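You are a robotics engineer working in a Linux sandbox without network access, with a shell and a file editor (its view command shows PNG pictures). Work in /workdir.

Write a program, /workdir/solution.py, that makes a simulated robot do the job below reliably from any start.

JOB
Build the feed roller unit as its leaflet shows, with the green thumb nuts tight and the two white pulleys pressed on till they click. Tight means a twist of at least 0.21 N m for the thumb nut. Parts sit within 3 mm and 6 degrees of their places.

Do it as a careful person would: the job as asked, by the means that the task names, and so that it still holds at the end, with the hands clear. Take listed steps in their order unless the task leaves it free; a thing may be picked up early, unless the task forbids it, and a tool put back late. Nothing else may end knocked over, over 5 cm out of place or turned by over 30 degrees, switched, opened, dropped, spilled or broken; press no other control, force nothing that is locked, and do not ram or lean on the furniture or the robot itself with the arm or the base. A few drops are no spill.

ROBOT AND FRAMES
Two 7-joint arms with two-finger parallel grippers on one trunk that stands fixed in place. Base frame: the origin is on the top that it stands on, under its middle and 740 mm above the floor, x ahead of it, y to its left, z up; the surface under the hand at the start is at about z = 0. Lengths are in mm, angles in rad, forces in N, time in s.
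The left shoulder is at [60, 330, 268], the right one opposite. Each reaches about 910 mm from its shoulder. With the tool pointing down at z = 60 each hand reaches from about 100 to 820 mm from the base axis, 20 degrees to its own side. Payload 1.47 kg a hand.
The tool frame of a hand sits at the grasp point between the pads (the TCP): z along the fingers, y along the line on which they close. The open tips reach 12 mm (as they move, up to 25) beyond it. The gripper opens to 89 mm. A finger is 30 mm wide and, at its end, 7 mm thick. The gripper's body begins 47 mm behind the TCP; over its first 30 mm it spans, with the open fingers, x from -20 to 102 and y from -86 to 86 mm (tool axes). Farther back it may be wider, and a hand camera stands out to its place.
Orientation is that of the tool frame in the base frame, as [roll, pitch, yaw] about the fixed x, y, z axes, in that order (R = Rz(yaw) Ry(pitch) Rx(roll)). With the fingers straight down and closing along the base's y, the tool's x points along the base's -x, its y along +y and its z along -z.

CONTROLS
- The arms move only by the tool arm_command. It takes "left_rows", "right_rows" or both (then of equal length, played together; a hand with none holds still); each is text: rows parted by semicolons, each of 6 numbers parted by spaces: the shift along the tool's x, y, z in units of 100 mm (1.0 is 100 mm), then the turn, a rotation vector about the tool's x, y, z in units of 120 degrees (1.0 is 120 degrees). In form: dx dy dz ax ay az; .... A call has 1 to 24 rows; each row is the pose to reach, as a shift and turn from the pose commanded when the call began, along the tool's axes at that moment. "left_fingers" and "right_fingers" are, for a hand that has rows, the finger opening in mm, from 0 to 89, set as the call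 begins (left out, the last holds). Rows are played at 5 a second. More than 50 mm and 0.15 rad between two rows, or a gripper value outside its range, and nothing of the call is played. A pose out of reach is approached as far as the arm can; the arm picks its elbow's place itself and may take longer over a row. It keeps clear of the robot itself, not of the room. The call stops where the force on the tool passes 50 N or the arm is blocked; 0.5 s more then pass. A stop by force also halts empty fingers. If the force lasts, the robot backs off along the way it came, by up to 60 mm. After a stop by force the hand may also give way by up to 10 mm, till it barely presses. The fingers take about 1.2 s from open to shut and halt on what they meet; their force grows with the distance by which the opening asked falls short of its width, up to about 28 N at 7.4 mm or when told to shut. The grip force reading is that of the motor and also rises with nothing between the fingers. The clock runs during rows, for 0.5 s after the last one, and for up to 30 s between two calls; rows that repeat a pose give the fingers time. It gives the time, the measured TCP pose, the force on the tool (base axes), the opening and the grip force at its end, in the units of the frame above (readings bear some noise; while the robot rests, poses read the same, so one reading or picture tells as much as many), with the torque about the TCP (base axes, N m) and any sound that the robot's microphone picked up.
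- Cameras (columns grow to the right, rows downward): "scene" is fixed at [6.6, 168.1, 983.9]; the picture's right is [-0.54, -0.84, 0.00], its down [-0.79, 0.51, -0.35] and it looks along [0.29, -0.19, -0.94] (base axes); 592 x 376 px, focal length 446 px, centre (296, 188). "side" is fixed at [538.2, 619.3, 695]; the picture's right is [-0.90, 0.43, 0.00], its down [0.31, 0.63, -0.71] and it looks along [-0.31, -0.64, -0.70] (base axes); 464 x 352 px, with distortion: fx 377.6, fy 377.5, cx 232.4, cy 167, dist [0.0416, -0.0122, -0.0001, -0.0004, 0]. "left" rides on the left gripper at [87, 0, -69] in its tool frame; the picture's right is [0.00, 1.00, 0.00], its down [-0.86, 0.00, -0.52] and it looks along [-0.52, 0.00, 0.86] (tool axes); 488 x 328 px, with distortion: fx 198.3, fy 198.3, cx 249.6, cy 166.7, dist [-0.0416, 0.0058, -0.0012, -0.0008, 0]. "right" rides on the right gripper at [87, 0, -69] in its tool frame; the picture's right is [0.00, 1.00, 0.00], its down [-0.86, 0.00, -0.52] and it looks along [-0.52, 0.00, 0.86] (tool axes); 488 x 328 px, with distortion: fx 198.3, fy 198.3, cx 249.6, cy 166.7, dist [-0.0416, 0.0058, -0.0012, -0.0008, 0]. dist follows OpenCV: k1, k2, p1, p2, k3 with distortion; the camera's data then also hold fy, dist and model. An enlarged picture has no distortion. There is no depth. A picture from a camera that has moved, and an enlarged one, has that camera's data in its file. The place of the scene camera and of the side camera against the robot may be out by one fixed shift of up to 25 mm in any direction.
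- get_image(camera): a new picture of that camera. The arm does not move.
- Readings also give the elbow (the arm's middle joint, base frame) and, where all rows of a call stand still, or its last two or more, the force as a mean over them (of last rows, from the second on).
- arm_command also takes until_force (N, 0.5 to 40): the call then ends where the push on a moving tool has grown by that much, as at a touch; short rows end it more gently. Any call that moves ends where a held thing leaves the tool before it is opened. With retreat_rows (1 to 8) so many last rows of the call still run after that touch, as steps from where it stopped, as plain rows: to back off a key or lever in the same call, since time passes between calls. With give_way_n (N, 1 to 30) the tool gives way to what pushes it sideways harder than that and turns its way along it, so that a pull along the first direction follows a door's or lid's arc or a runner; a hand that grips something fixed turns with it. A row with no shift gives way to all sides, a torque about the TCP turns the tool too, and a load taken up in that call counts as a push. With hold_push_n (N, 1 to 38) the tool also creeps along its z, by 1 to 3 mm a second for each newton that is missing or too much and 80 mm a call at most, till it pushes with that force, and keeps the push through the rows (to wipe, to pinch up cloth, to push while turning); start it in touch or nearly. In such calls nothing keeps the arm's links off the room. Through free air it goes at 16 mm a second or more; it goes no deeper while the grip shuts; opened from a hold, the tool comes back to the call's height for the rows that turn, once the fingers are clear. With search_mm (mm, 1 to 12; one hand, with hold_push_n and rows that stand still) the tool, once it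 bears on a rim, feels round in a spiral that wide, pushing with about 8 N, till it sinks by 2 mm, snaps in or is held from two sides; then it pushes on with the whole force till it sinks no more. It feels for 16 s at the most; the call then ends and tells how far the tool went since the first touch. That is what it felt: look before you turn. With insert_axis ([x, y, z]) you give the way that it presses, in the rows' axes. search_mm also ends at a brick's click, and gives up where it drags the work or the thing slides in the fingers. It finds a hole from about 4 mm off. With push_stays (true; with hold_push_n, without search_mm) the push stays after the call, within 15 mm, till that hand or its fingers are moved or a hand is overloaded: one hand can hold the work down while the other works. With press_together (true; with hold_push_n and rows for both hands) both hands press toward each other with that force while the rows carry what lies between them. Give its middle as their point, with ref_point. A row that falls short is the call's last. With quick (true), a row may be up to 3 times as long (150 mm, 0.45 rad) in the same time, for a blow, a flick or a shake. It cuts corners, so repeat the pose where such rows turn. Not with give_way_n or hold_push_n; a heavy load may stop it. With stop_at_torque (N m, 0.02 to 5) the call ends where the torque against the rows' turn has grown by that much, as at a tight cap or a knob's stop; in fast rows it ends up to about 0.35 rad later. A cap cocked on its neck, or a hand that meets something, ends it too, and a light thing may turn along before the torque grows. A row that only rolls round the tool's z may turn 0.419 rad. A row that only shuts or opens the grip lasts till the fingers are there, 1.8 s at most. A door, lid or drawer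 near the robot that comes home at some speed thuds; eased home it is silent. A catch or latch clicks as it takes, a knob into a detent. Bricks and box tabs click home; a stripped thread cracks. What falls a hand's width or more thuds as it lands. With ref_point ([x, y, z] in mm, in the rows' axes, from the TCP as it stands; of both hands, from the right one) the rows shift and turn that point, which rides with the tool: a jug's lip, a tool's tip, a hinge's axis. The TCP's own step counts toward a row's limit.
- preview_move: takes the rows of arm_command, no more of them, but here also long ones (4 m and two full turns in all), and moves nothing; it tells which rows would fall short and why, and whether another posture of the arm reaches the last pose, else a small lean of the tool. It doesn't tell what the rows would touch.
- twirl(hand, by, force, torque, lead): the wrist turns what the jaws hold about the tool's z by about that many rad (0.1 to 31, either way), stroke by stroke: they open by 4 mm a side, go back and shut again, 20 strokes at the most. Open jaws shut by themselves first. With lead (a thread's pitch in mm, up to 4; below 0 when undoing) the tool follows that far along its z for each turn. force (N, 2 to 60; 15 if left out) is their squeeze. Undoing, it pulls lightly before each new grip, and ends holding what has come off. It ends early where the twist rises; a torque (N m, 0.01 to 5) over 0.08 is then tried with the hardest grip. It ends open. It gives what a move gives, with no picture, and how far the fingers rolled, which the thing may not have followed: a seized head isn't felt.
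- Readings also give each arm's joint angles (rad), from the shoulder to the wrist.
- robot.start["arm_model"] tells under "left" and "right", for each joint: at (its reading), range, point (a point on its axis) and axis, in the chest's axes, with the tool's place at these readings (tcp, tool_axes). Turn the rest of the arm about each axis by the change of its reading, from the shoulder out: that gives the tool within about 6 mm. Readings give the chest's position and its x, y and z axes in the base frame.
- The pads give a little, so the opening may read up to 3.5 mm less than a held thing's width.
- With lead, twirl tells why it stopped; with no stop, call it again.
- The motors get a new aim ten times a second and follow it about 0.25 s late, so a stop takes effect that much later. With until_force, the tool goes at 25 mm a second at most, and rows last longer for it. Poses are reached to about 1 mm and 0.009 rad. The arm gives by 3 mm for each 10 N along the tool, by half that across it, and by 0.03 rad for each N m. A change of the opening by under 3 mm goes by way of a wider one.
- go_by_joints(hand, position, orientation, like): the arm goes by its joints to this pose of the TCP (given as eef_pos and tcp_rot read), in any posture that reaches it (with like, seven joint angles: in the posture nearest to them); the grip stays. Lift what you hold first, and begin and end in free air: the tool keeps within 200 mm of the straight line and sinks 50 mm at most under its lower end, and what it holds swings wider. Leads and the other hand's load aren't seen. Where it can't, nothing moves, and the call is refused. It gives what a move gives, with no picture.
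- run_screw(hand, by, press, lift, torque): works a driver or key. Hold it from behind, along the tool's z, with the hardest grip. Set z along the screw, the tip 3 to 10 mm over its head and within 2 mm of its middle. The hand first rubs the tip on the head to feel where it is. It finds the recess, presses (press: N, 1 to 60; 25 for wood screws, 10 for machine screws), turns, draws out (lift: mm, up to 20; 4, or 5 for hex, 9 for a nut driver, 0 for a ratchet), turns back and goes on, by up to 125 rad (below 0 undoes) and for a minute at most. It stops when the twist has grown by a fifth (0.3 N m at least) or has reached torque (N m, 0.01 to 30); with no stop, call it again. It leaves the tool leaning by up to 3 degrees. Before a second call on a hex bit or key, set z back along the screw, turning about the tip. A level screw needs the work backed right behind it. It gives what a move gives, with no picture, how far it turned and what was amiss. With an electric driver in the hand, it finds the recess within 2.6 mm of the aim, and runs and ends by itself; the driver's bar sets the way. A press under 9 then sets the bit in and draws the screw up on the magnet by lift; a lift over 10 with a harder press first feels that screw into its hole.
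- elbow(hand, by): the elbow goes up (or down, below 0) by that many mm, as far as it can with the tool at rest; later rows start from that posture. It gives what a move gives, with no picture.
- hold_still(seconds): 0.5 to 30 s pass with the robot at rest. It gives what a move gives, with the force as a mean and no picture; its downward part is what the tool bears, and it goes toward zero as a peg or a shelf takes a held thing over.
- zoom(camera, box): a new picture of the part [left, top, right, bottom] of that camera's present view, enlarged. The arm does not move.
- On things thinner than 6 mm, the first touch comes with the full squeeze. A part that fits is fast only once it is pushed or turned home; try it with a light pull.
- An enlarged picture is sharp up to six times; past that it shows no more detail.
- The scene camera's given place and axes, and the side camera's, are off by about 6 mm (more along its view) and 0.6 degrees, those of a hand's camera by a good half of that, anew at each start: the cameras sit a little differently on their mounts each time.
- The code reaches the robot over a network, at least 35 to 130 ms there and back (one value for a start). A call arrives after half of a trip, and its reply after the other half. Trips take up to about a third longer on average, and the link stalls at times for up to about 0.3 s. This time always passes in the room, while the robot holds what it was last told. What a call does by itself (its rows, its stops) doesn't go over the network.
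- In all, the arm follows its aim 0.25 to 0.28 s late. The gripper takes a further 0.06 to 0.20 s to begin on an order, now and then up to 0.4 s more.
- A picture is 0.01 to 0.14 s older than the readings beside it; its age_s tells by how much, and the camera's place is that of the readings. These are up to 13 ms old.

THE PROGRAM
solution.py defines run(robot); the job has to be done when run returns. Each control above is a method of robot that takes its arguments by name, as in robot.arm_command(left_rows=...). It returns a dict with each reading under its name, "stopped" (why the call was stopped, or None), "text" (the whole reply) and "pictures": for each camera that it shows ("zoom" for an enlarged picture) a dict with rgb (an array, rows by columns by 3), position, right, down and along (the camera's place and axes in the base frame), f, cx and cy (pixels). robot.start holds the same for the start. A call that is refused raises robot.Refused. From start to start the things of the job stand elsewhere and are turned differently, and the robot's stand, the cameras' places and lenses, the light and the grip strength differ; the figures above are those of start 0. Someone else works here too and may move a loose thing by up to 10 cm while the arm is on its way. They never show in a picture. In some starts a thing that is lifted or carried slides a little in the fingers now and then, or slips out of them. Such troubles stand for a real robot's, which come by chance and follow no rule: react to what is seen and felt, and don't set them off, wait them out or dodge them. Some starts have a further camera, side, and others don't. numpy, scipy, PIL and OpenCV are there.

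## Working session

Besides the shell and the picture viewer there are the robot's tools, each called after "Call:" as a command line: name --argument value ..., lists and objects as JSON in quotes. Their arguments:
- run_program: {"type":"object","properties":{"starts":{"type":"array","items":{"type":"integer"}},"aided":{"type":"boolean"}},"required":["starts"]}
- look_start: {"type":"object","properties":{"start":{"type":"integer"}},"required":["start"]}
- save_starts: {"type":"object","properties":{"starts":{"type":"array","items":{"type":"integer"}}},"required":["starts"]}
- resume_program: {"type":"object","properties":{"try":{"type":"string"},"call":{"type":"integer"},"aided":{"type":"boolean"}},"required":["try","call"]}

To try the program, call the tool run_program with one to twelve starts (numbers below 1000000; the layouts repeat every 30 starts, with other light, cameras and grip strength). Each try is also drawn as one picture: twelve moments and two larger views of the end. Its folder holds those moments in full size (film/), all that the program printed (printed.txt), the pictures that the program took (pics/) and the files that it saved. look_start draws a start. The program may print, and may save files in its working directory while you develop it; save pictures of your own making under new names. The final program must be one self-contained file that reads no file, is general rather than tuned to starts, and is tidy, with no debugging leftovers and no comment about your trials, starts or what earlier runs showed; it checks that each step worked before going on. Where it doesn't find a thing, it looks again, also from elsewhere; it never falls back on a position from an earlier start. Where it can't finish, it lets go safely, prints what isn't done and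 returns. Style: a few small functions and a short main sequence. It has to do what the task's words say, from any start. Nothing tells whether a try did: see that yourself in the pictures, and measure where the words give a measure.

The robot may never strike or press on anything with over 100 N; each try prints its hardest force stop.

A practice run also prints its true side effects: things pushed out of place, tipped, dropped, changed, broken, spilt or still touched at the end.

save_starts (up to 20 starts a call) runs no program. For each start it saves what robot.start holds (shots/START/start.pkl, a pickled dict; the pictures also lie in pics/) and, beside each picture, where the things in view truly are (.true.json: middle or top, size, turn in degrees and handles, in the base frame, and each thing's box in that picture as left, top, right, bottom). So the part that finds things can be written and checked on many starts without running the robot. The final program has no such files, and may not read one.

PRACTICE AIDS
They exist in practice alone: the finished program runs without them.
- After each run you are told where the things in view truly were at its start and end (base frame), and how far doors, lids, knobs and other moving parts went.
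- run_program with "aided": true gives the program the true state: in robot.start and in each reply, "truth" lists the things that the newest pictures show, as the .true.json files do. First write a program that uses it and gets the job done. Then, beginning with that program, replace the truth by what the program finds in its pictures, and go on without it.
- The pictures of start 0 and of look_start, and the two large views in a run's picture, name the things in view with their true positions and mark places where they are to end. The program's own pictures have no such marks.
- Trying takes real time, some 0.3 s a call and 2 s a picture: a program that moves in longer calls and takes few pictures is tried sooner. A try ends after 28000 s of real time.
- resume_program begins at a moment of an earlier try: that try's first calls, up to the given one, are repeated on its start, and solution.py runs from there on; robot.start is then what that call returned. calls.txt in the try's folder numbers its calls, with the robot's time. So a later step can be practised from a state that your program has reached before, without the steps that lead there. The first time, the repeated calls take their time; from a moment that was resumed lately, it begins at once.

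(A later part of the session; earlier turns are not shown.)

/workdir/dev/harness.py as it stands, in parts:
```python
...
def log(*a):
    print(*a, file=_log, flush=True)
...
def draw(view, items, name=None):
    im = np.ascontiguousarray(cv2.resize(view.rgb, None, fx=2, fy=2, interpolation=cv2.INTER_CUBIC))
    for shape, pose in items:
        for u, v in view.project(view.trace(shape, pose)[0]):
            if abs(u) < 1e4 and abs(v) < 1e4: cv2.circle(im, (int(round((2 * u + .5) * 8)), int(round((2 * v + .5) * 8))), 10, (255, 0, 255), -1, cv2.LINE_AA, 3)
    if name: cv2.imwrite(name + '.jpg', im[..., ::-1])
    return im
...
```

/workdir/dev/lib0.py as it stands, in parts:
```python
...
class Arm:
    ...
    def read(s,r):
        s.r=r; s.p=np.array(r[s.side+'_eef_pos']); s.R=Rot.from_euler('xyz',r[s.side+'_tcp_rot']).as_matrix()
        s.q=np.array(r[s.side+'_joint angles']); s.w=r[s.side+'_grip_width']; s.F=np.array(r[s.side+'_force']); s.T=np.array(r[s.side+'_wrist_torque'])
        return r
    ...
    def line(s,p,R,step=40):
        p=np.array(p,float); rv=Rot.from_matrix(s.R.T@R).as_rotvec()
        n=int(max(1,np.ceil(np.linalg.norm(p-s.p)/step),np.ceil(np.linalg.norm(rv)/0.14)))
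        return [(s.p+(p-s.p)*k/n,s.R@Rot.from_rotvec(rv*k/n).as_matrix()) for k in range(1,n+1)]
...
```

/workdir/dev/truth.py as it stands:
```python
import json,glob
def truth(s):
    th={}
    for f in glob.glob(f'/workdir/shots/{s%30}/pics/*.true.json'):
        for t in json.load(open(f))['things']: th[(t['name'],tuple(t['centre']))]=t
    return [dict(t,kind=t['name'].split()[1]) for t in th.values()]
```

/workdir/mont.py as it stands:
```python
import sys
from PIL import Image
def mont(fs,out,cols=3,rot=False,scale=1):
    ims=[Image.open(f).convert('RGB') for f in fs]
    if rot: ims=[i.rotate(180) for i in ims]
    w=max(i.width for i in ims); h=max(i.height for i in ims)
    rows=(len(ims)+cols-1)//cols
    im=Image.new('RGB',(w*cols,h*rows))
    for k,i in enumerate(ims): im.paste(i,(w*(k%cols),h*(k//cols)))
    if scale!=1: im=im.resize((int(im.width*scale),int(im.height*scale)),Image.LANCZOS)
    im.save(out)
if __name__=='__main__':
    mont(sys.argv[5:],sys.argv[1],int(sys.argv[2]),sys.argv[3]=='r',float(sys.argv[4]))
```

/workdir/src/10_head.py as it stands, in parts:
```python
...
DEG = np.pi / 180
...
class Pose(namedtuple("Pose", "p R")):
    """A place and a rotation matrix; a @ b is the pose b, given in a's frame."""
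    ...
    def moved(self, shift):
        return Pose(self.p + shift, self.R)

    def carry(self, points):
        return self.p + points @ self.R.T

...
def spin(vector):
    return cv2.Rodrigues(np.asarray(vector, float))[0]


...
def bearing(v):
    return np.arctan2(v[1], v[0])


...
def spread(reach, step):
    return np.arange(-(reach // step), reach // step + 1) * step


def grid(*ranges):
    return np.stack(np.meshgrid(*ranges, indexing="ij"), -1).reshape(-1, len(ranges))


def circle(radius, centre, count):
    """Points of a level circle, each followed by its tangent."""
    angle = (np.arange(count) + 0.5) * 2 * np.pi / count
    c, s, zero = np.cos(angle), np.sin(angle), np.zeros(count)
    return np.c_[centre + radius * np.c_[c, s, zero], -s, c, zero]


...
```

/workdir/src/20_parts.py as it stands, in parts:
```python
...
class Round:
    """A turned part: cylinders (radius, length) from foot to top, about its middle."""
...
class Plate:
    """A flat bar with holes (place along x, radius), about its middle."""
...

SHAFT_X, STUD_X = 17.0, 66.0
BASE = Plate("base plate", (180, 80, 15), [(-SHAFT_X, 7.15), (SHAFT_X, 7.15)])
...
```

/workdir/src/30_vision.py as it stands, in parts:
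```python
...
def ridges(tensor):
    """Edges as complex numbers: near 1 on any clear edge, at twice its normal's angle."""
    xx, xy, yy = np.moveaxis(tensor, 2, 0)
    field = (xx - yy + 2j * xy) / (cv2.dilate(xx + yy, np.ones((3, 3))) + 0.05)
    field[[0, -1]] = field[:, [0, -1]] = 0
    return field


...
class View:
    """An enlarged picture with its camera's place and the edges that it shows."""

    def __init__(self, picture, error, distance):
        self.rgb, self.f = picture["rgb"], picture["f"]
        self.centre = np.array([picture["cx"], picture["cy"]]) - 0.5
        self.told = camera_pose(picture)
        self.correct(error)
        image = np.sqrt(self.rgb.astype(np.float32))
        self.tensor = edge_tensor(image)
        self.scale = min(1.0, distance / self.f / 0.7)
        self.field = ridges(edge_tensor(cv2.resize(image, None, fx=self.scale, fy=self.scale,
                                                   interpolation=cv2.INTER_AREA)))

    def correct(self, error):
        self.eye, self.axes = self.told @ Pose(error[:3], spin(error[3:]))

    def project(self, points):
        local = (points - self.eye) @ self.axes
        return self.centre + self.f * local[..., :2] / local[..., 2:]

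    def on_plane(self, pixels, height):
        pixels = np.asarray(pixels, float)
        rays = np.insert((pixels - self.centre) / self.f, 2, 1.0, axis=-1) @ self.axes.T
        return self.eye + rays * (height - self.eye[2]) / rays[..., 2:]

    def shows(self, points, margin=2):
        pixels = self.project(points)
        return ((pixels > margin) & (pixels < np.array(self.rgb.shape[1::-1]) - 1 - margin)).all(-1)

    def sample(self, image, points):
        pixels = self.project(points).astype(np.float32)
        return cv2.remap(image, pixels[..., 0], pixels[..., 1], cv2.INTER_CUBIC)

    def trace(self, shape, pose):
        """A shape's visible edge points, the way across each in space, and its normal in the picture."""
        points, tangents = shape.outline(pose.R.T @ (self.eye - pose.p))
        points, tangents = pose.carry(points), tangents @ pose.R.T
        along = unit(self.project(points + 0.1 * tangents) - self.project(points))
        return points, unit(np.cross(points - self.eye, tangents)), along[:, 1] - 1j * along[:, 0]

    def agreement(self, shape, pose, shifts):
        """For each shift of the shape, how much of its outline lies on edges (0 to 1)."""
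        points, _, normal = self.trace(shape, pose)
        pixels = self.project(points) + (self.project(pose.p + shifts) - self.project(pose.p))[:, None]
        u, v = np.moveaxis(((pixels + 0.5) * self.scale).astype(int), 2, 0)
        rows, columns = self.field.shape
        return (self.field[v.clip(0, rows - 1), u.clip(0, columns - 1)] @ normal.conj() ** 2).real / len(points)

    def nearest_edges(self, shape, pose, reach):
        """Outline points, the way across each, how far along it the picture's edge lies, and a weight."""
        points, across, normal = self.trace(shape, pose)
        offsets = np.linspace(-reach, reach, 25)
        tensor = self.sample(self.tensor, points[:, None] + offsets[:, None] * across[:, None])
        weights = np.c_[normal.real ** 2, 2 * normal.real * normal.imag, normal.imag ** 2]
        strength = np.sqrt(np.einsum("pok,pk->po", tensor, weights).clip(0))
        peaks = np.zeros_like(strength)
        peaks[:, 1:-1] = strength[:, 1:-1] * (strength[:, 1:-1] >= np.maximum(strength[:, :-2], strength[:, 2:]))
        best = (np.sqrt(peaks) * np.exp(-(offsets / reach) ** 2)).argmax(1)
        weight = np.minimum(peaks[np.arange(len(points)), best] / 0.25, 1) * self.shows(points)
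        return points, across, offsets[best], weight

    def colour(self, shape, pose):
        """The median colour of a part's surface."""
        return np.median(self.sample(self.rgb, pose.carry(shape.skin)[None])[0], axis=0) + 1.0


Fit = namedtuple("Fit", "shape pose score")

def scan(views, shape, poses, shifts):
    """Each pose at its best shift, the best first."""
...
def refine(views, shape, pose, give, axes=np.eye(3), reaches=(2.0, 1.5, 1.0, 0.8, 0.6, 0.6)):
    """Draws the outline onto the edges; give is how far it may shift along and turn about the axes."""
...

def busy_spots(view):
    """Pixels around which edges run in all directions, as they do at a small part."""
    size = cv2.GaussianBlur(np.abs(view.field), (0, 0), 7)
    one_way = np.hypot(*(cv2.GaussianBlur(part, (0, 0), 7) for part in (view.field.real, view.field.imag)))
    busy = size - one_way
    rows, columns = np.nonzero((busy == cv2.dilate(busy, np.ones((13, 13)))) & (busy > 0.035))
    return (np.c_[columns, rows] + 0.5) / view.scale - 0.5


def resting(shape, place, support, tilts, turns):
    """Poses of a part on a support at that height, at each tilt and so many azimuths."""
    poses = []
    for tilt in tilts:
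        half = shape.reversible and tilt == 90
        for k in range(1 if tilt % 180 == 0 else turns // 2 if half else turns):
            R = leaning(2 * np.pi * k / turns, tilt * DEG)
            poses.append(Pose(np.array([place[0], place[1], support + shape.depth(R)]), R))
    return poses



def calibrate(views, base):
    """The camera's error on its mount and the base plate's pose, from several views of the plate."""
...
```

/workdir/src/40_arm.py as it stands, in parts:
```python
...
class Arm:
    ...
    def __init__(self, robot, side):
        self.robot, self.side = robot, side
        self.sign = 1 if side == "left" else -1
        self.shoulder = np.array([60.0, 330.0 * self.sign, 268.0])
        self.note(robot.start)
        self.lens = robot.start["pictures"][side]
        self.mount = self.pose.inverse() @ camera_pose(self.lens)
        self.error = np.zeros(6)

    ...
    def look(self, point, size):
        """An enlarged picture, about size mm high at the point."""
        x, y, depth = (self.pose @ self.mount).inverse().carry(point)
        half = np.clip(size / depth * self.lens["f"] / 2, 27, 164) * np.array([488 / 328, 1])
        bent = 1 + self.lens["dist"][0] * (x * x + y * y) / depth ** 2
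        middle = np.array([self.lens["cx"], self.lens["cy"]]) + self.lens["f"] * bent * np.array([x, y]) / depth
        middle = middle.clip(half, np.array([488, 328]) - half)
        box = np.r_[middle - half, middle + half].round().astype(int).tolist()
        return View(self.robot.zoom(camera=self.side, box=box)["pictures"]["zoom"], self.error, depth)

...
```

```bash
cd /workdir && grep -n '' runs/014_start0/log.txt | grep '#3[0-9] \|#4[0-6] \|#10[2-9] \|#11[0-2] \|#16[5-9] \|#17[01] ' | cut -c1-330; python3 mont.py v/a.png 4 n 0.4 runs/014_start0/m0[2-4].jpg runs/014_start0/m1[0-2].jpg runs/014_start0/m18.jpg runs/014_start0/m2[2-4].jpg runs/014_start0/m26.jpg runs/014_start0/m28.jpg
```

```text
37:  #30 arm_command hold_push_n=10 search_mm=3 left_rows=1:[0. 0. 0. 0. 0. 0.] -> t58 p [261.0, 27.3, 42.7] F [-0.8, -0.4, 1.2] T [-0.01, 0.01, -0.01] w 21.4 27.6 stopped in row 1: it sank and bears again, or is held from two sides; the commanded pose is now the measured o {'the left tool went since the first touch': [-1.0, 0.5
51:  #31 zoom camera=left box=[144 132 353 273]
52:  #32 arm_command left_rows=1:[0. 0. 0. 0. 0. 0.] left_fingers=28.0 -> t59 p [261.0, 27.4, 42.5] F [0.5, -0.3, 0.1] T [0.01, 0.01, -0.03] w 27.7 0.0  
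53:  #33 arm_command left_rows=2:[ -0.32   0.25 -45.     0.     0.     0.  ] -> t60 p [261.7, 28.5, 87.9] F [-0.3, 0.9, -0.6] T [-0.03, -0.02, -0.01] w 27.7 0.0  
54:  #34 zoom camera=left box=[141  95 355 239]
55:  #35 arm_command left_rows=4:[  -0.79    0.63 -112.29    0.      0.      0.  ] -> t62 p [260.9, 27.4, 200.5] F [0.2, 0.5, 0.7] T [-0.02, 0.03, 0.01] w 27.7 0.1  
56:  #36 go_by_joints hand=left position=[491.59 290.32 207.51] orientation=[ 3.14 -0.05  0.82] -> t64 p [491.8, 291.0, 207.3] F [0.0, 0.3, 0.1] T [-0.02, 0.01, -0.01] w 27.7 0.1  
57:  #37 zoom camera=left box=[207  92 293 150]
58:  #38 go_by_joints hand=left position=[494.18 305.73 207.51] orientation=[ 3.14 -0.05 -0.98] -> t67 p [494.0, 305.9, 207.9] F [0.1, 0.0, -1.0] T [-0.02, 0.02, 0.01] w 27.7 0.0  
59:  #39 zoom camera=left box=[206  91 293 149]
61:  #40 go_by_joints hand=left position=[498.8  298.43 200.  ] orientation=[3.14 0.   0.  ] -> t70 p [498.7, 298.2, 199.4] F [0.4, -1.0, 0.2] T [0.04, -0.01, 0.0] w 27.7 0.0  
62:  #41 arm_command left_rows=1:[0. 0. 0. 0. 0. 0.] left_fingers=34.0 -> t71 p [498.7, 298.2, 200.7] F [-0.3, -0.2, 0.1] T [-0.01, -0.01, 0.01] w 33.5 0.0  
63:  #42 arm_command left_rows=8:[  0.     0.   148.97   0.     0.     0.  ] -> t73 p [498.8, 297.4, 50.2] F [0.2, -0.5, -0.3] T [-0.03, 0.02, 0.06] w 33.5 0.0  
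64:  #43 arm_command until_force=6 left_rows=3:[ 0.  0. 15.  0.  0.  0.] -> t74 p [497.7, 299.5, 36.3] F [-0.6, 0.2, -0.1] T [0.02, 0.04, -0.01] w 33.5 0.1  
65:  #44 arm_command left_rows=1:[0. 0. 0. 0. 0. 0.] left_fingers=0.0 -> t76 p [497.6, 299.0, 36.1] F [0.0, -0.4, 0.0] T [0.01, 0.01, 0.02] w 0.0 22.7  
67:  #45 arm_command left_rows=4:[  0.   0. -25.   0.   0.   0.] -> t77 p [498.3, 299.1, 61.3] F [-0.1, -0.5, -0.4] T [0.03, -0.05, -0.01] w 0.0 22.6  
68:  #46 arm_command left_rows=6:[   0.      0.   -157.47    0.      0.      0.  ] -> t79 p [497.0, 299.8, 221.9] F [0.3, 0.4, -0.4] T [0.0, -0.03, 0.01] w 0.0 22.7  
141:  #102 arm_command left_rows=1:[0. 0. 0. 0. 0. 0.] left_fingers=42.0 -> t168 p [425.1, 297.3, 200.0] F [-1.0, 1.0, -1.2] T [0.02, 0.01, 0.0] w 41.5 0.2  
142:  #103 arm_command left_rows=8:[  0.     0.   146.11   0.     0.     0.  ] -> t170 p [424.1, 295.8, 55.3] F [-0.2, -0.4, 0.6] T [-0.03, -0.05, -0.01] w 41.5 0.1  
143:  #104 arm_command until_force=6 left_rows=3:[ 0.  0. 17.  0.  0.  0.] -> t171 p [425.0, 296.6, 37.0] F [-0.7, 0.5, 0.4] T [0.03, -0.02, 0.01] w 41.5 0.1  
144:  #105 arm_command left_rows=1:[0. 0. 0. 0. 0. 0.] left_fingers=0.0 -> t173 p [424.7, 296.6, 37.8] F [0.2, -0.8, 0.1] T [-0.02, 0.03, -0.02] w 30.0 28.2  
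146:  #106 arm_command left_rows=4:[  0.   0. -25.   0.   0.   0.] -> t174 p [425.0, 297.2, 63.3] F [-0.3, -0.6, -0.4] T [-0.01, 0.03, -0.01] w 30.0 28.2  
147:  #107 arm_command left_rows=6:[   0.      0.   -160.11    0.      0.      0.  ] -> t176 p [426.1, 296.8, 223.6] F [0.6, -0.3, -1.0] T [0.02, -0.02, 0.04] w 30.0 27.6  
148:  #108 zoom camera=left box=[189 164 305 242]
151:  #109 go_by_joints hand=left position=[262.61  27.24 205.84] orientation=[-3.14 -0.    1.57] -> t179 p [307.2, 61.7, 208.8] F [0.6, 0.8, 0.9] T [-0.02, 0.06, 0.0] w 0.2 22.5 stopped: the held thing left the tool; the commanded pose is now the measured one {'heard': 'thud', 'stopped (left hand)': 'the held thing left the too
152:  #110 arm_command until_force=10 left_rows=5:[-45.33 -33.76  27.63   0.27  -0.35 -15.51] -> t182 p [263.6, 28.3, 181.2] F [0.4, 0.0, -0.7] T [0.0, -0.01, -0.02] w 0.2 22.9  
154:  #111 arm_command until_force=5 left_rows=21:[-0.11  0.27 83.84  0.    0.    0.  ] -> t185 p [264.1, 27.5, 162.3] F [0.0, 0.1, 1.1] T [0.03, -0.03, -0.02] w 0.2 23.0 stopped in row 7: F changed by as much as was asked; the commanded pose now lies on the row's line, as far alo {'stopped in row 7 (left hand)': "the force on t
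156:  #112 arm_command hold_push_n=10 search_mm=3 left_rows=1:[0. 0. 0. 0. 0. 0.] -> t202 p [266.0, 27.6, 162.3] F [-0.1, 0.0, 8.2] T [0.02, 0.04, -0.03] w 0.2 23.0  {'the left tool went since the first touch': [1.1, 1.8, 0.0]}
235:  #165 arm_command left_rows=7:[  0.     0.   137.37   0.     0.     0.  ] -> t280 p [336.8, -0.6, 63.0] F [-0.3, 0.6, 0.5] T [-0.01, 0.03, -0.01] w 30.1 0.0  
236:  #166 arm_command until_force=6 left_rows=3:[ 0.  0. 17.  0.  0.  0.] -> t281 p [337.0, -0.6, 45.6] F [0.1, -1.0, -0.2] T [-0.02, 0.04, -0.02] w 30.1 0.0  
237:  #167 arm_command left_rows=1:[0. 0. 0. 0. 0. 0.] left_fingers=0.0 -> t283 p [337.1, -0.7, 45.8] F [-0.4, 0.0, 0.4] T [0.01, 0.04, -0.01] w 17.5 27.7  
239:  #168 arm_command left_rows=4:[  0.   0. -25.   0.   0.   0.] -> t284 p [338.2, -1.1, 71.3] F [-0.1, -0.8, -0.3] T [0.02, 0.03, 0.0] w 17.5 27.8  
240:  #169 arm_command left_rows=6:[   0.      0.   -159.37    0.      0.      0.  ] -> t286 p [338.0, -0.4, 229.4] F [0.4, -0.4, 0.0] T [-0.01, 0.02, -0.04] w 0.0 9.8  {'heard': 'thud'}
241:  #170 zoom camera=left box=[191 163 304 239]
244:  #171 go_by_joints hand=left position=[262.98  -8.98 213.47] orientation=[ 3.14 -0.   -1.57] -> t287 p [337.2, -0.8, 229.6] F [0.1, -0.1, 0.4] T [0.03, -0.02, 0.0] w 0.0 23.0 stopped: the held thing left the tool; the commanded pose is now the measured one {'stopped (left hand)': 'the held thing left the tool; the commanded
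```

View /workdir/v/a.png

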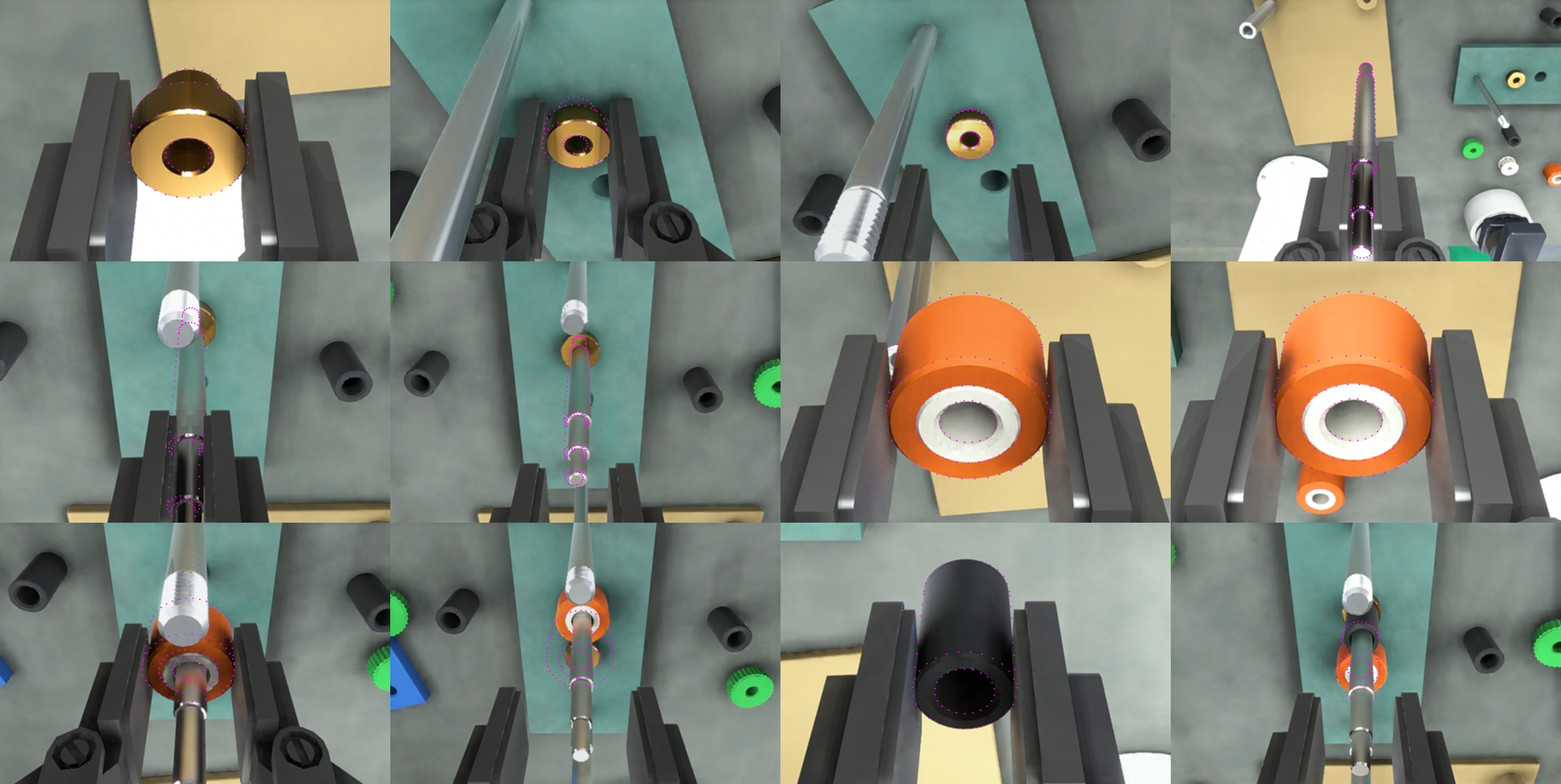

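```bash
cd /workdir
cat > dev/load.py <<'EOF'
import glob,pickle,time,json,re,sys
exec(''.join(open(f).read() for f in sorted(glob.glob('/workdir/src/[1-8]*.py'))))
run=None; exec(open('/workdir/dev/harness.py').read()); log=print
def pics(run):
    out={}
    for f in sorted(glob.glob(f'/workdir/runs/{run}/pics/*_zoom.json')):
        d={k:np.array(v) if isinstance(v,list) else v for k,v in json.load(open(f)).items()}
        d['rgb']=cv2.imread(f[:-4]+'png')[...,::-1].copy(); out[int(f.split('/')[-1].split('_')[0])]=d
    return out
def sheet(ims,cols,name='a',s=.5):
    ims=[cv2.resize(i,None,fx=s,fy=s,interpolation=cv2.INTER_AREA) for i in ims]; h=max(i.shape[0] for i in ims); w=max(i.shape[1] for i in ims)
    ims=[np.pad(i,((0,h-i.shape[0]),(0,w-i.shape[1]),(0,0))) for i in ims]; ims+=[ims[0]*0]*(-len(ims)%cols)
    cv2.imwrite(f'/workdir/v/{name}.png',np.vstack([np.hstack(ims[k:k+cols]) for k in range(0,len(ims),cols)])[...,::-1])
EOF
cat > dev/t_cal2.py <<'EOF'
from load import *
P=list(pics('014_start0').values())[:6]
V=[View(p,np.zeros(6),300) for p in P]
for idx in (range(6),[0,1,2,3,4],[0,1,2,3,5],[1,2,3,4,5]):
    for v in V: v.correct(np.zeros(6))
    e,b,m=calibrate([V[i] for i in idx],Pose(np.array([262,11,7.5]),spin(Z*np.pi/2))); print(e[:3],e[3:]/DEG,b.p,bearing(b.R[:,0])/DEG,m)
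for v in V:
    v.correct(e); f=refine([v],BASE,b,(3,3,0,0,0,.02)); print(v.eye,v.axes[:,2],v.f,v.centre,f.pose.p,bearing(f.pose.R[:,0])/DEG,f.score)
sheet([draw(v,[(BASE,b)]) for v in V],3)
EOF
cd dev && python3 t_cal2.py
```

```text
[ 2.15  1.3  -0.53] [-0.17  0.45 -0.39] [261.92  11.07   7.34] 90.606418615231 0.12664535904757757
[ 2.36  1.44 -0.49] [-0.15  0.41 -0.38] [261.91  11.1    7.33] 90.58636074614894 0.1307729633051685
[ 2.32  1.16 -0.61] [-0.21  0.39 -0.29] [261.91  11.06   7.38] 90.49555226081652 0.12740974339836045
[ 2.01  1.41 -0.47] [-0.15  0.48 -0.41] [261.92  11.08   7.32] 90.63411689860693 0.12010009476274386
[260.82  12.79 308.09] [-0.13  0.19 -0.97] 493.7 [244.6 280.6] [261.95  10.94   7.32] 90.60728307254192 0.7317211486921541
[261.61  10.16 308.38] [-0.21 -0.09 -0.97] 491.1 [243.3 280. ] [261.88  11.06   7.32] 90.65312790659937 0.8209030615209169
[262.78  13.24 308.19] [ 0.16  0.16 -0.97] 493.7 [244.6 280.6] [261.87  11.09   7.32] 90.6808025316087 0.7835735251843333
[ 336.49 -107.55  273.57] [-0.36  0.55 -0.75] 493.7 [242.  280.6] [261.98  11.12   7.32] 90.59614512470084 0.8762746200402441
[233.06  57.08 303.35] [-0.04  0.04 -1.  ] 493.7 [242.  280.6] [261.96  11.13   7.32] 90.60163356534595 0.8360344627620887
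[382.32 -27.58 280.33] [-0.59  0.18 -0.78] 493.7 [242.  280.6] [261.89  10.99   7.32] 90.63433993424412 0.9279896231824005
```

View /workdir/v/a.png

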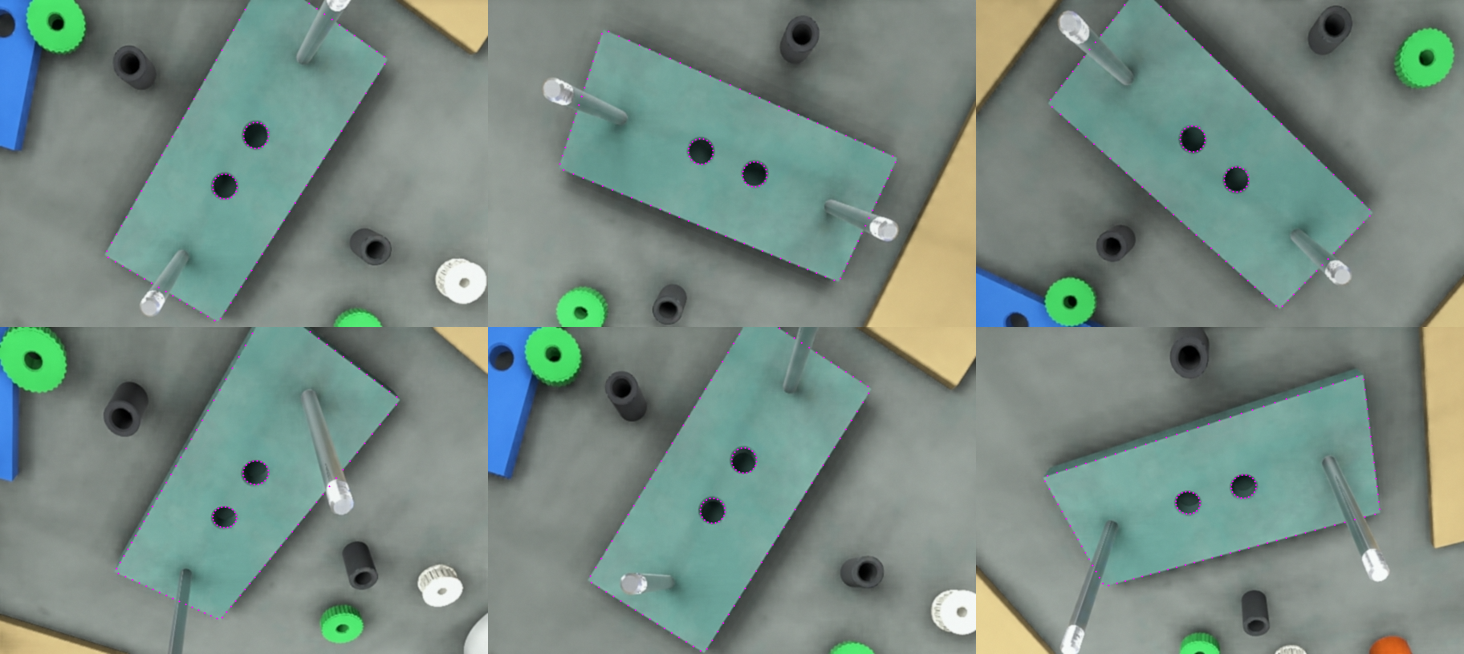

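```bash
cd /workdir && python3 - <<'EOF'
p='src/20_parts.py'; s=open(p).read()
a=s.index('SHAFT_X, STUD_X')
s=s[:a]+'''SHAFT_X, STUD_X, STUD_TOP = 17.0, 66.0, 127.0
BASE = Plate("base plate", (180, 80, 16), [(-SHAFT_X, 7.15), (SHAFT_X, 7.15)])
TOP = Plate("top plate", (164, 40, 10), [(-STUD_X, 4.4), (-SHAFT_X, 7.15), (SHAFT_X, 7.15), (STUD_X, 4.4)])
PAD = Plate("pad", (225, 150, 8), [])
BUSH = Round("bronze bush", [(7, 9.5), (11, 9)], bore=4.15)
SHAFT = Round("roller shaft", [(4, 17), (5, 77), (4, 22), (3, 14)], chamfer=0.5)
ROLLER = Round("feed roller", [(15, 22)], bore=5.2, hub=9.5, chamfer=1.0, reversible=True)
SLEEVE = Round("short sleeve", [(9, 30)], bore=5.2, reversible=True)
PILLAR = Round("long pillar", [(8, 88)], bore=4.3, reversible=True)
NUT = Round("thumb nut", [(8, 6), (14.8, 10)], bore=4.1, chamfer=0.6)
PULLEY = Round("pulley", [(13, 14)], bore=3.0, chamfer=0.2, reversible=True)
SMALL_PARTS = (BUSH, ROLLER, SLEEVE, NUT, PULLEY)

# Lowest and highest tint against the bench: log red/green, log green/blue, log brightness.
TINTS = {BASE: ((-0.7, -0.15, -9), (-0.17, 0.17, 9)), TOP: ((-2, -2, -9), (-0.2, -0.3, 9)),
         PAD: ((0.08, 0.2, -9), (0.4, 0.75, 9)), BUSH: ((-0.1, -0.1, -2), (0.6, 1.6, 9)),
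         ROLLER: ((0.25, 0.1, -2), (2, 2, 9)), SLEEVE: ((-0.2, -0.3, -9), (0.25, 0.2, -0.25)),
         NUT: ((-3, 0.1, -2), (-0.25, 2, 9)), PULLEY: ((-0.15, -0.15, 0), (0.2, 0.2, 9)),
         PILLAR: ((-0.2, -0.3, -9), (0.3, 0.45, 9)), SHAFT: ((-0.2, -0.3, -9), (0.35, 0.6, 9))}

'''
open(p,'w').write(s)
p='src/30_vision.py'; s=open(p).read()
s=s.replace('''    """Edges as complex numbers: near 1 on any clear edge, at twice its normal's angle."""
    xx, xy, yy = np.moveaxis(tensor, 2, 0)
    field = (xx - yy + 2j * xy) / (cv2.dilate(xx + yy, np.ones((3, 3))) + 0.05)
    field[[0, -1]] = field[:, [0, -1]] = 0
    return field
''','''    """A vector at each pixel: about 1 long on any clear edge, at twice the angle of its normal."""
    xx, xy, yy = np.moveaxis(tensor, 2, 0)
    return np.dstack([xx - yy, 2 * xy]) / (cv2.dilate(xx + yy, np.ones((3, 3))) + 0.05)[..., None]
''')
a=s.index('    def agreement'); b=s.index('    def nearest_edges')
s=s[:a]+'''    def agreement(self, shape, pose, shifts):
        """For each shift of the shape, how much of its outline lies on edges (0 to 1)."""
        points, _, normal = self.trace(shape, pose)
        pixels = ((self.project(points) + 0.5) * self.scale).astype(int)
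        steps = np.rint((self.project(pose.p + shifts) - self.project(pose.p)) * self.scale).astype(int)
        inner, outer = pixels - pixels.min(0), steps - steps.min(0)
        size = inner.max(0) + outer.max(0) + 1
        if size.max() > 1500:
            return np.zeros(len(shifts))
        template = np.zeros((inner[:, 1].max() + 1, inner[:, 0].max() + 1, 2), np.float32)
        np.add.at(template, (inner[:, 1], inner[:, 0]), np.c_[(normal ** 2).real, (normal ** 2).imag] / len(points))
        window = cv2.warpAffine(self.field, np.c_[np.eye(2), -pixels.min(0) - steps.min(0)], size.tolist(),
                                flags=cv2.INTER_NEAREST)
        return cv2.matchTemplate(window, template, cv2.TM_CCORR)[outer[:, 1], outer[:, 0]]

'''+s[b:]
a=s.index('    def colour'); b=s.index('Fit = namedtuple')
s=s[:a]+'''    def tint(self, points):
        """The colour at a grid of points, against that of the bench."""
        red, green, blue = np.moveaxis(np.log((self.sample(self.rgb, points) + 4.0) / self.grey), -1, 0)
        return np.stack([red - green, green - blue, (red + green + blue) / 3], -1)

    def looks_like(self, shape, pose):
        """Whether the colour at that pose suits the part."""
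        tint = np.median(self.tint(pose.carry(shape.skin)[None])[0], axis=0)
        tint[2] -= np.median(self.tint(circle(shape.radius + 9, pose.p, 24)[None, :, :3])[0, :, 2])
        return suits(tint, shape)


def suits(tint, shape):
    low, high = TINTS[shape]
    return ((tint > low) & (tint < high)).all(-1)


def bench_colour(views):
    """The prevailing colour in a camera's pictures."""
    pixels = np.vstack([view.rgb[::8, ::8].reshape(-1, 3) for view in views]) + 4.0
    return np.median(pixels / pixels[:, 1:2], axis=0)


'''+s[b:]
s=s.replace('''    def __init__(self, picture, error, distance):
        self.rgb, self.f = picture["rgb"], picture["f"]''','''    def __init__(self, picture, distance, error, grey):
        self.rgb, self.f, self.grey = picture["rgb"], picture["f"], grey''')
a=s.index('def busy_spots'); b=s.index('def resting')
s=s[:a]+s[b:]
open(p,'w').write(s)
p='src/40_arm.py'; s=open(p).read()
s=s.replace('["zoom"], self.error, depth)','["zoom"], depth, self.error, self.grey)').replace("self.error = np.zeros(6)","self.error, self.grey = np.zeros(6), np.ones(3)")
open(p,'w').write(s)
EOF
cat > src/35_find.py <<'EOF'
# ------------------------------------------------------------ finding things

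def ground_map(height):
    """The bench as a grid of points 2 mm apart at that height; x runs down the rows."""
    x, y = np.meshgrid(np.arange(-150, 760, 2.0), np.arange(-1000, 1100, 2.0), indexing="ij")
    return np.dstack([x, y, np.full_like(x, height)])


def flat_patches(views, shape):
    """Places where a patch has the colour and size of that plate, the likeliest first."""
    points = ground_map(shape.length)
    votes = sum(view.shows(points) * (2.0 * suits(view.tint(points), shape) - 0.9) for view in views)
    mask = cv2.morphologyEx((votes > 0).astype(np.uint8), cv2.MORPH_OPEN, np.ones((3, 3)))
    fits = []
    for contour in cv2.findContours(mask, cv2.RETR_EXTERNAL, cv2.CHAIN_APPROX_NONE)[0]:
        patch = points[contour[:, 0, 1], contour[:, 0, 0], :2].astype(np.float32)
        middle, sides, angle = cv2.minAreaRect(patch)
        misfit = np.abs(np.sort(sides)[::-1] - shape.size[:2]).max()
        if misfit < 35:
            yaw = angle * DEG + (sides[0] < sides[1]) * np.pi / 2
            fits.append(Fit(shape, Pose(np.r_[middle, shape.length / 2], spin(Z * yaw)), 1 - misfit / 35))
    return sorted(fits, key=lambda fit: -fit.score)


def leaflet_feet(views):
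    """The lower edges of the leaflets, as (x, first y, last y): long lines with paper beyond them."""
    points = ground_map(0.0)
    found = np.zeros(points.shape[:2], np.uint8)
    for view in views:
        tint, shown = view.tint(points).astype(np.float32), view.shows(points)
        light = tint[..., 2]
        before = np.roll(cv2.blur(light, (1, 9)), 7, 0)
        paper = np.roll(shown & (np.abs(tint[..., :2]) < 0.2).all(-1), -2, 0) & np.roll(shown, 11, 0)
        found |= paper & (np.roll(light, -2, 0) > before + 0.45) & (np.roll(cv2.blur(light, (1, 25)), -13, 0) > before + 0.2)
    found = cv2.morphologyEx(cv2.dilate(found, np.ones((3, 1))), cv2.MORPH_OPEN, np.ones((1, 30)))
    found = cv2.morphologyEx(found, cv2.MORPH_CLOSE, np.ones((3, 15)))
    feet = []
    for column, row, width, _, _ in cv2.connectedComponentsWithStats(found)[2][1:]:
        x, y, _ = points[row, column]
        if x > 300 and width > 50:
            feet.append((x + 4, y, y + 2 * width))
    return feet


def sightings(view, shape, tilts, turns, allowed):
    """Places in a survey picture where the part may rest at one of the tilts."""
    fits, shifts = [], grid(spread(75, 1.0), spread(75, 1.0), [0.0])
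    rows, columns = view.rgb.shape[:2]
    for pixel in grid(np.array([1, 3, 5, 7]) * columns / 8, np.array([1, 3, 5]) * rows / 6):
        middle = view.on_plane(pixel, 10.0)
        usable = allowed(middle + shifts) & view.shows(middle + shifts, 8)
        if not usable.any():
            continue
        poses = resting(shape, middle, PAD.length / 2, tilts, turns)
        scores = np.array([view.agreement(shape, pose, shifts) for pose in poses])
        best = (scores.max(0) * usable).reshape(151, 151)
        for k in np.flatnonzero((best > 0.25) & (best == cv2.dilate(best, np.ones((15, 15))))):
            pose = poses[scores[:, k].argmax()].moved(shifts[k])
            fit = scan([view], shape, [pose], grid(spread(2, 0.5), spread(2, 0.5), [0.0]))[0]
            if view.looks_like(shape, fit.pose):
                fits.append(fit)
    return fits


def distinct(fits, apart=15.0):
    """The best fit at each place, the best first."""
    kept = []
    for fit in sorted(fits, key=lambda fit: -fit.score):
        if all(np.linalg.norm((fit.pose.p - other.pose.p)[:2]) > apart for other in kept):
            kept.append(fit)
    return kept

EOF
cat > dev/t_flat.py <<'EOF'
from load import *
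from truth import *
def survey(f):
    P=pickle.load(open(f,'rb')); V=[View(p,500,np.zeros(6),np.ones(3)) for p in P]
    for sd in (True,False):
        W=[v for v,p in zip(V,P) if (p['p'][1]>0)==sd]; g=bench_colour(W)
        for v in W: v.grey=g
    return V
if __name__=='__main__':
  for f in sorted(glob.glob('../runs/00[78]_*/survey.pkl')):
    s=int(re.search(r'start(\d+)',f)[1]); V=survey(f); t=time.time(); print('start',s,V[0].grey,V[-1].grey,[x['centre'] for x in truth(s) if x['kind']=='plate'])
    for sh in (BASE,TOP,PAD): print('  ',sh.name,[(x.pose.p[:2].round().tolist(),round(bearing(x.pose.R[:,0])/DEG),round(float(x.score),2)) for x in flat_patches(V,sh)])
    print('   feet',np.array(leaflet_feet(V)).tolist(),round(time.time()-t,1))
EOF
cd dev && python3 t_flat.py
```

```text
start 3 [1.   1.   0.91] [1.1  1.   0.88] [[320.0, 108.0, 5.0]]
   base plate [([211.0, 107.0], 92, 0.77)]
   top plate [([319.0, 105.0], 105, 0.82)]
   pad [([279.0, -82.0], 177, 0.52)]
   feet [[370.0, -390.0, -250.0], [372.0, 652.0, 1052.0], [400.0, -90.0, 348.0], [426.0, 652.0, 986.0], [438.0, -676.0, -242.0], [470.0, -60.0, 76.0], [492.0, -664.0, -448.0]] 7.5
start 13 [1.16 1.   0.84] [0.93 1.   0.94] [[392.0, 535.0, 5.0]]
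   base plate [([257.0, 507.0], 90, 0.94)]
   top plate [([386.0, 533.0], 90, 0.94)]
   pad [([287.0, 705.0], 180, 0.91)]
   feet [[486.0, -266.0, -50.0], [492.0, 20.0, 158.0], [548.0, -276.0, -172.0]] 5.0
start 21 [0.93 1.   0.95] [0.93 1.   0.95] [[362.0, -27.0, 5.0]]
   base plate [([261.0, 14.0], 90, 0.66)]
   top plate [([359.0, -26.0], 89, 0.78)]
   pad [([292.0, 208.0], 0, 0.83), ([281.0, -218.0], 177, 0.7)]
   feet [[422.0, 562.0, 992.0], [484.0, -698.0, -344.0], [484.0, 572.0, 872.0], [488.0, 46.0, 208.0], [540.0, -210.0, -86.0]] 4.4
start 23 [0.97 1.   0.94] [1.02 1.   0.91] [[415.0, 385.0, 5.0]]
   base plate [([259.0, 413.0], 90, 0.94)]
   top plate [([411.0, 390.0], 96, 0.89)]
   pad [([306.0, 610.0], 180, 0.06)]
   feet [[476.0, 480.0, 630.0], [492.0, -368.0, -94.0], [524.0, 210.0, 330.0]] 4.9
start 24 [0.99 1.   0.9 ] [1.04 1.   0.91] [[356.0, -44.0, 5.0]]
   base plate [([207.0, -40.0], 89, 0.63)]
   top plate [([350.0, -44.0], 82, 0.68)]
   pad [([236.0, -239.0], 0, 0.97), ([247.0, 203.0], 3, 0.56)]
   feet [[368.0, 502.0, 936.0], [420.0, -66.0, 218.0], [420.0, 506.0, 804.0], [432.0, -768.0, -382.0], [468.0, -206.0, -44.0]] 5.6
start 27 [1.03 1.   0.92] [1.01 1.   0.93] [[367.0, -187.0, 5.0]]
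   base plate [([262.0, -186.0], 90, 0.89)]
   top plate [([368.0, -185.0], 100, 0.92)]
   pad [([324.0, -407.0], 3, 0.74)]
   feet [[422.0, 346.0, 784.0], [486.0, -434.0, -4.0], [486.0, 352.0, 666.0], [492.0, -696.0, -540.0]] 6.8
start 7 [1.06 1.   0.88] [1.07 1.   0.86] [[382.0, -290.0, 5.0]]
   base plate [([259.0, -291.0], 90, 0.94), ([283.0, -817.0], 90, 0.71)]
   top plate [([379.0, -289.0], 90, 0.94)]
   pad []
   feet [[416.0, 264.0, 696.0], [482.0, 270.0, 614.0], [494.0, 834.0, 974.0]] 7.2
start 8 [0.99 1.   0.93] [0.97 1.   0.94] [[426.0, 8.0, 5.0]]
   base plate [([263.0, 12.0], 90, 0.83)]
   top plate [([425.0, 9.0], 89, 0.81)]
   pad [([292.0, 206.0], 180, 0.83), ([281.0, -179.0], 180, 0.31)]
   feet [[354.0, -614.0, -496.0], [426.0, 562.0, 998.0], [478.0, -178.0, 242.0], [488.0, -700.0, -340.0], [506.0, 670.0, 874.0]] 5.3
start 9 [0.98 1.   0.93] [1.02 1.   0.94] [[309.0, 173.0, 5.0]]
   base plate [([214.0, 158.0], 90, 0.89)]
   top plate [([312.0, 170.0], 91, 0.88)]
   pad [([185.0, -43.0], 9, 0.91), ([238.0, 371.0], 2, 0.6), ([25.0, 869.0], 0, 0.2)]
   feet [[374.0, 868.0, 1048.0], [434.0, 714.0, 940.0], [482.0, 10.0, 178.0], [486.0, -614.0, -386.0]] 5.2
```

```bash
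cd /workdir/dev && cat > t_mos.py <<'EOF'
from t_flat import *
def mosaic(V,h=0.):
    G=ground_map(h); best=np.full(G.shape[:2],1e9); im=np.zeros(G.shape,np.uint8)
    for v in V:
        d=np.linalg.norm(v.project(G)-[244,163],axis=-1)+1e9*~v.shows(G); m=d<best; best[m]=d[m]; im[m]=(v.sample(v.rgb,G)/v.grey).clip(0,255)[m]
    return im
def px(x,y): return int((y+1000)/2),int((x+150)/2)
if __name__=='__main__':
  ims=[]
  for s in map(int,sys.argv[1:]):
    V=survey(glob.glob(f'../runs/00[78]_start{s}/survey.pkl')[0]); im=mosaic(V)
    for x,a,b in leaflet_feet(V): cv2.line(im,px(x,a),px(x,b),(255,0,255),2)
    ims.append(im[::-1,::-1][20:420])
  sheet(ims,2,s=.8)
EOF
python3 t_mos.py 3 13 21 23 7 9
```

```text
(no output)
```

View /workdir/v/a.png

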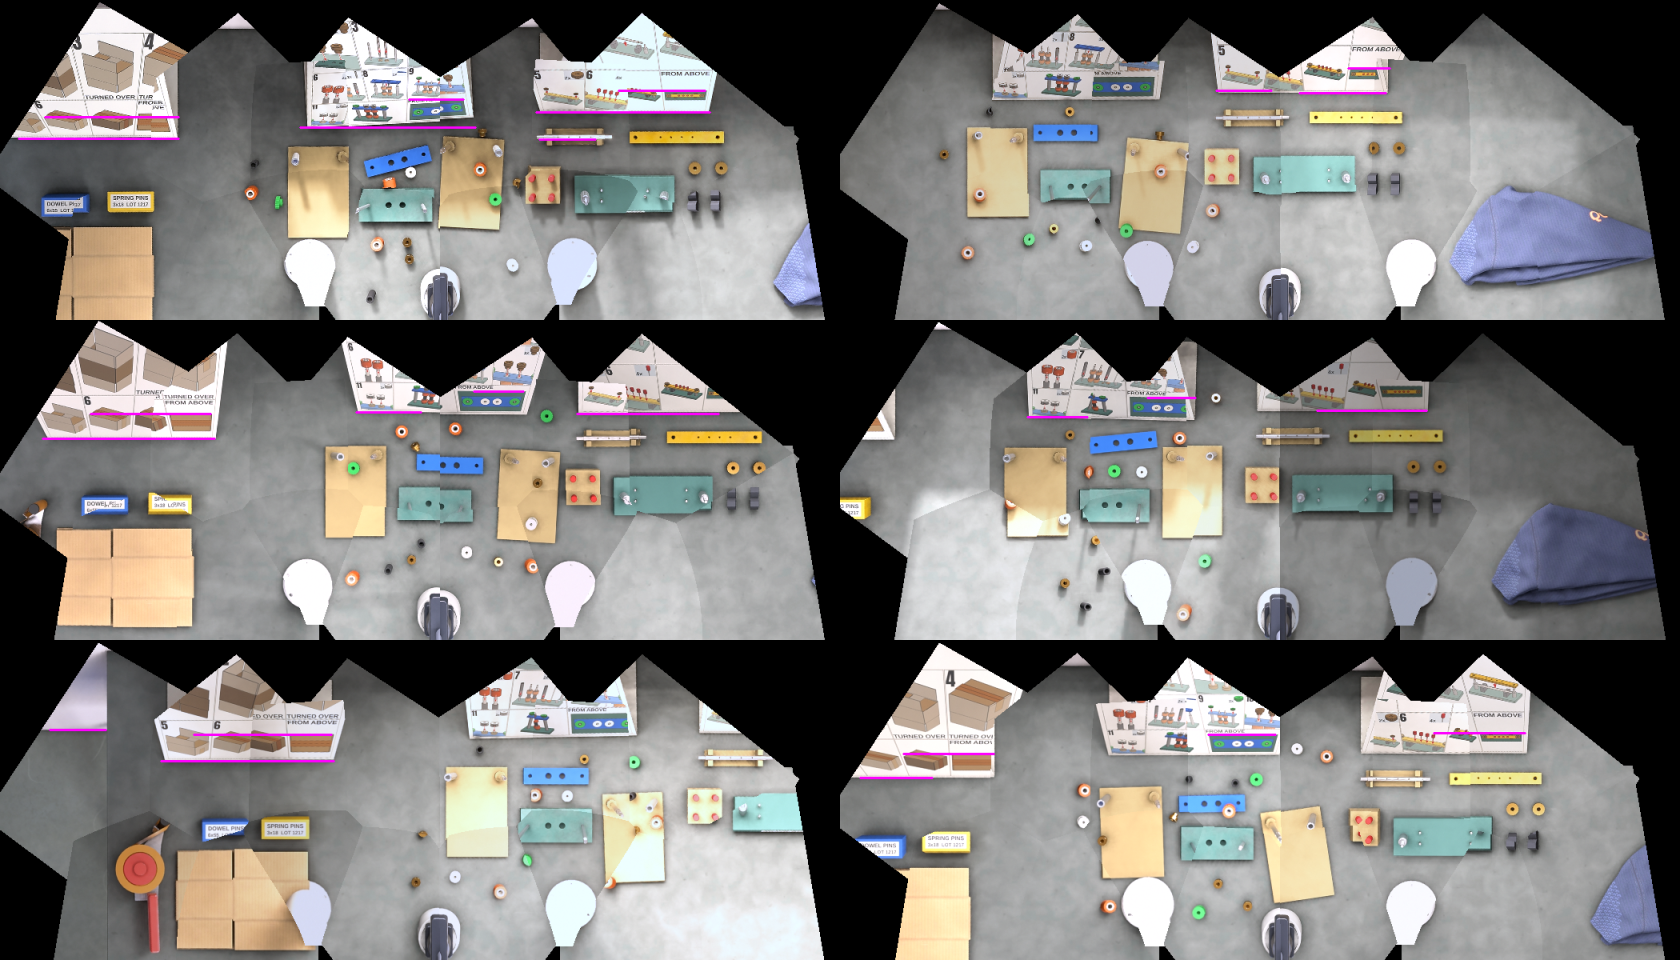

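```bash
cd /workdir/dev && cat > t_x.py <<'EOF'
from t_flat import *
for s,xy in ((13,(490,500)),(7,(490,-250)),(9,(436,100)),(21,(488,-100)),(23,(480,330)),(7,(494,-750))):
    V=survey(glob.glob(f'../runs/00[78]_start{s}/survey.pkl')[0])
    for v in V:
        P=np.array([[xy[0]+d,xy[1],0.] for d in range(-24,40,4)])[None]
        if v.shows(P).all():
            t=v.tint(P)[0]; print(s,v.sample(v.rgb,P)[0][:,1],t[8].round(2),t[2].round(2))
EOF
python3 t_x.py
```

```text
13 [ 91 106 179 196 194  92 110 207 202 203 203 205 211  83  79 150] [ 0.04 -0.01  5.35] [0.04 0.   5.22]
13 [ 86 166 149 189 190 191 192 190 191 190 190 189 187 186 185 187] [ 0.04 -0.    5.29] [0.07 0.03 5.04]
7 [151 135  89 213 225 105 122 113  96 103 208 231 231 242  86 112] [0.54 0.19 4.72] [0.06 0.07 4.53]
7 [152 139 116 218 234 122 115 137  94 102  73  74  78  96  88 103] [0.44 0.19 4.67] [0.04 0.04 4.79]
9 [158 156 155 146 138 151 196 130 110 109 112 111 114 114 115 118] [-0.22  0.05  4.65] [-0.   -0.01  5.07]
9 [177 171 170 165 141 211 235 130 124 118 116 255 255 255 125 126] [-0.22  0.04  4.76] [-0.01 -0.    5.16]
21 [114 111 106  95  81 174 185 117 104 102  91  86 203  89  92  91] [-0.23  0.05  4.59] [-0.01  0.01  4.69]
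21 [117 115 107 100  89 212 182  87 107 107 107 103 105 105 104 104] [-0.22  0.04  4.62] [-0.02  0.01  4.7 ]
23 [110 108 106  83 202 218  96  98  90  97  98  97  98 101  86 102] [-0.29 -0.3   4.55] [0.01 0.   4.7 ]
23 [111 111 106  99  76 198 208  97  98  85 145 204 216 211  96  83] [-0.24  0.05  4.53] [0.01 0.   4.7 ]
```

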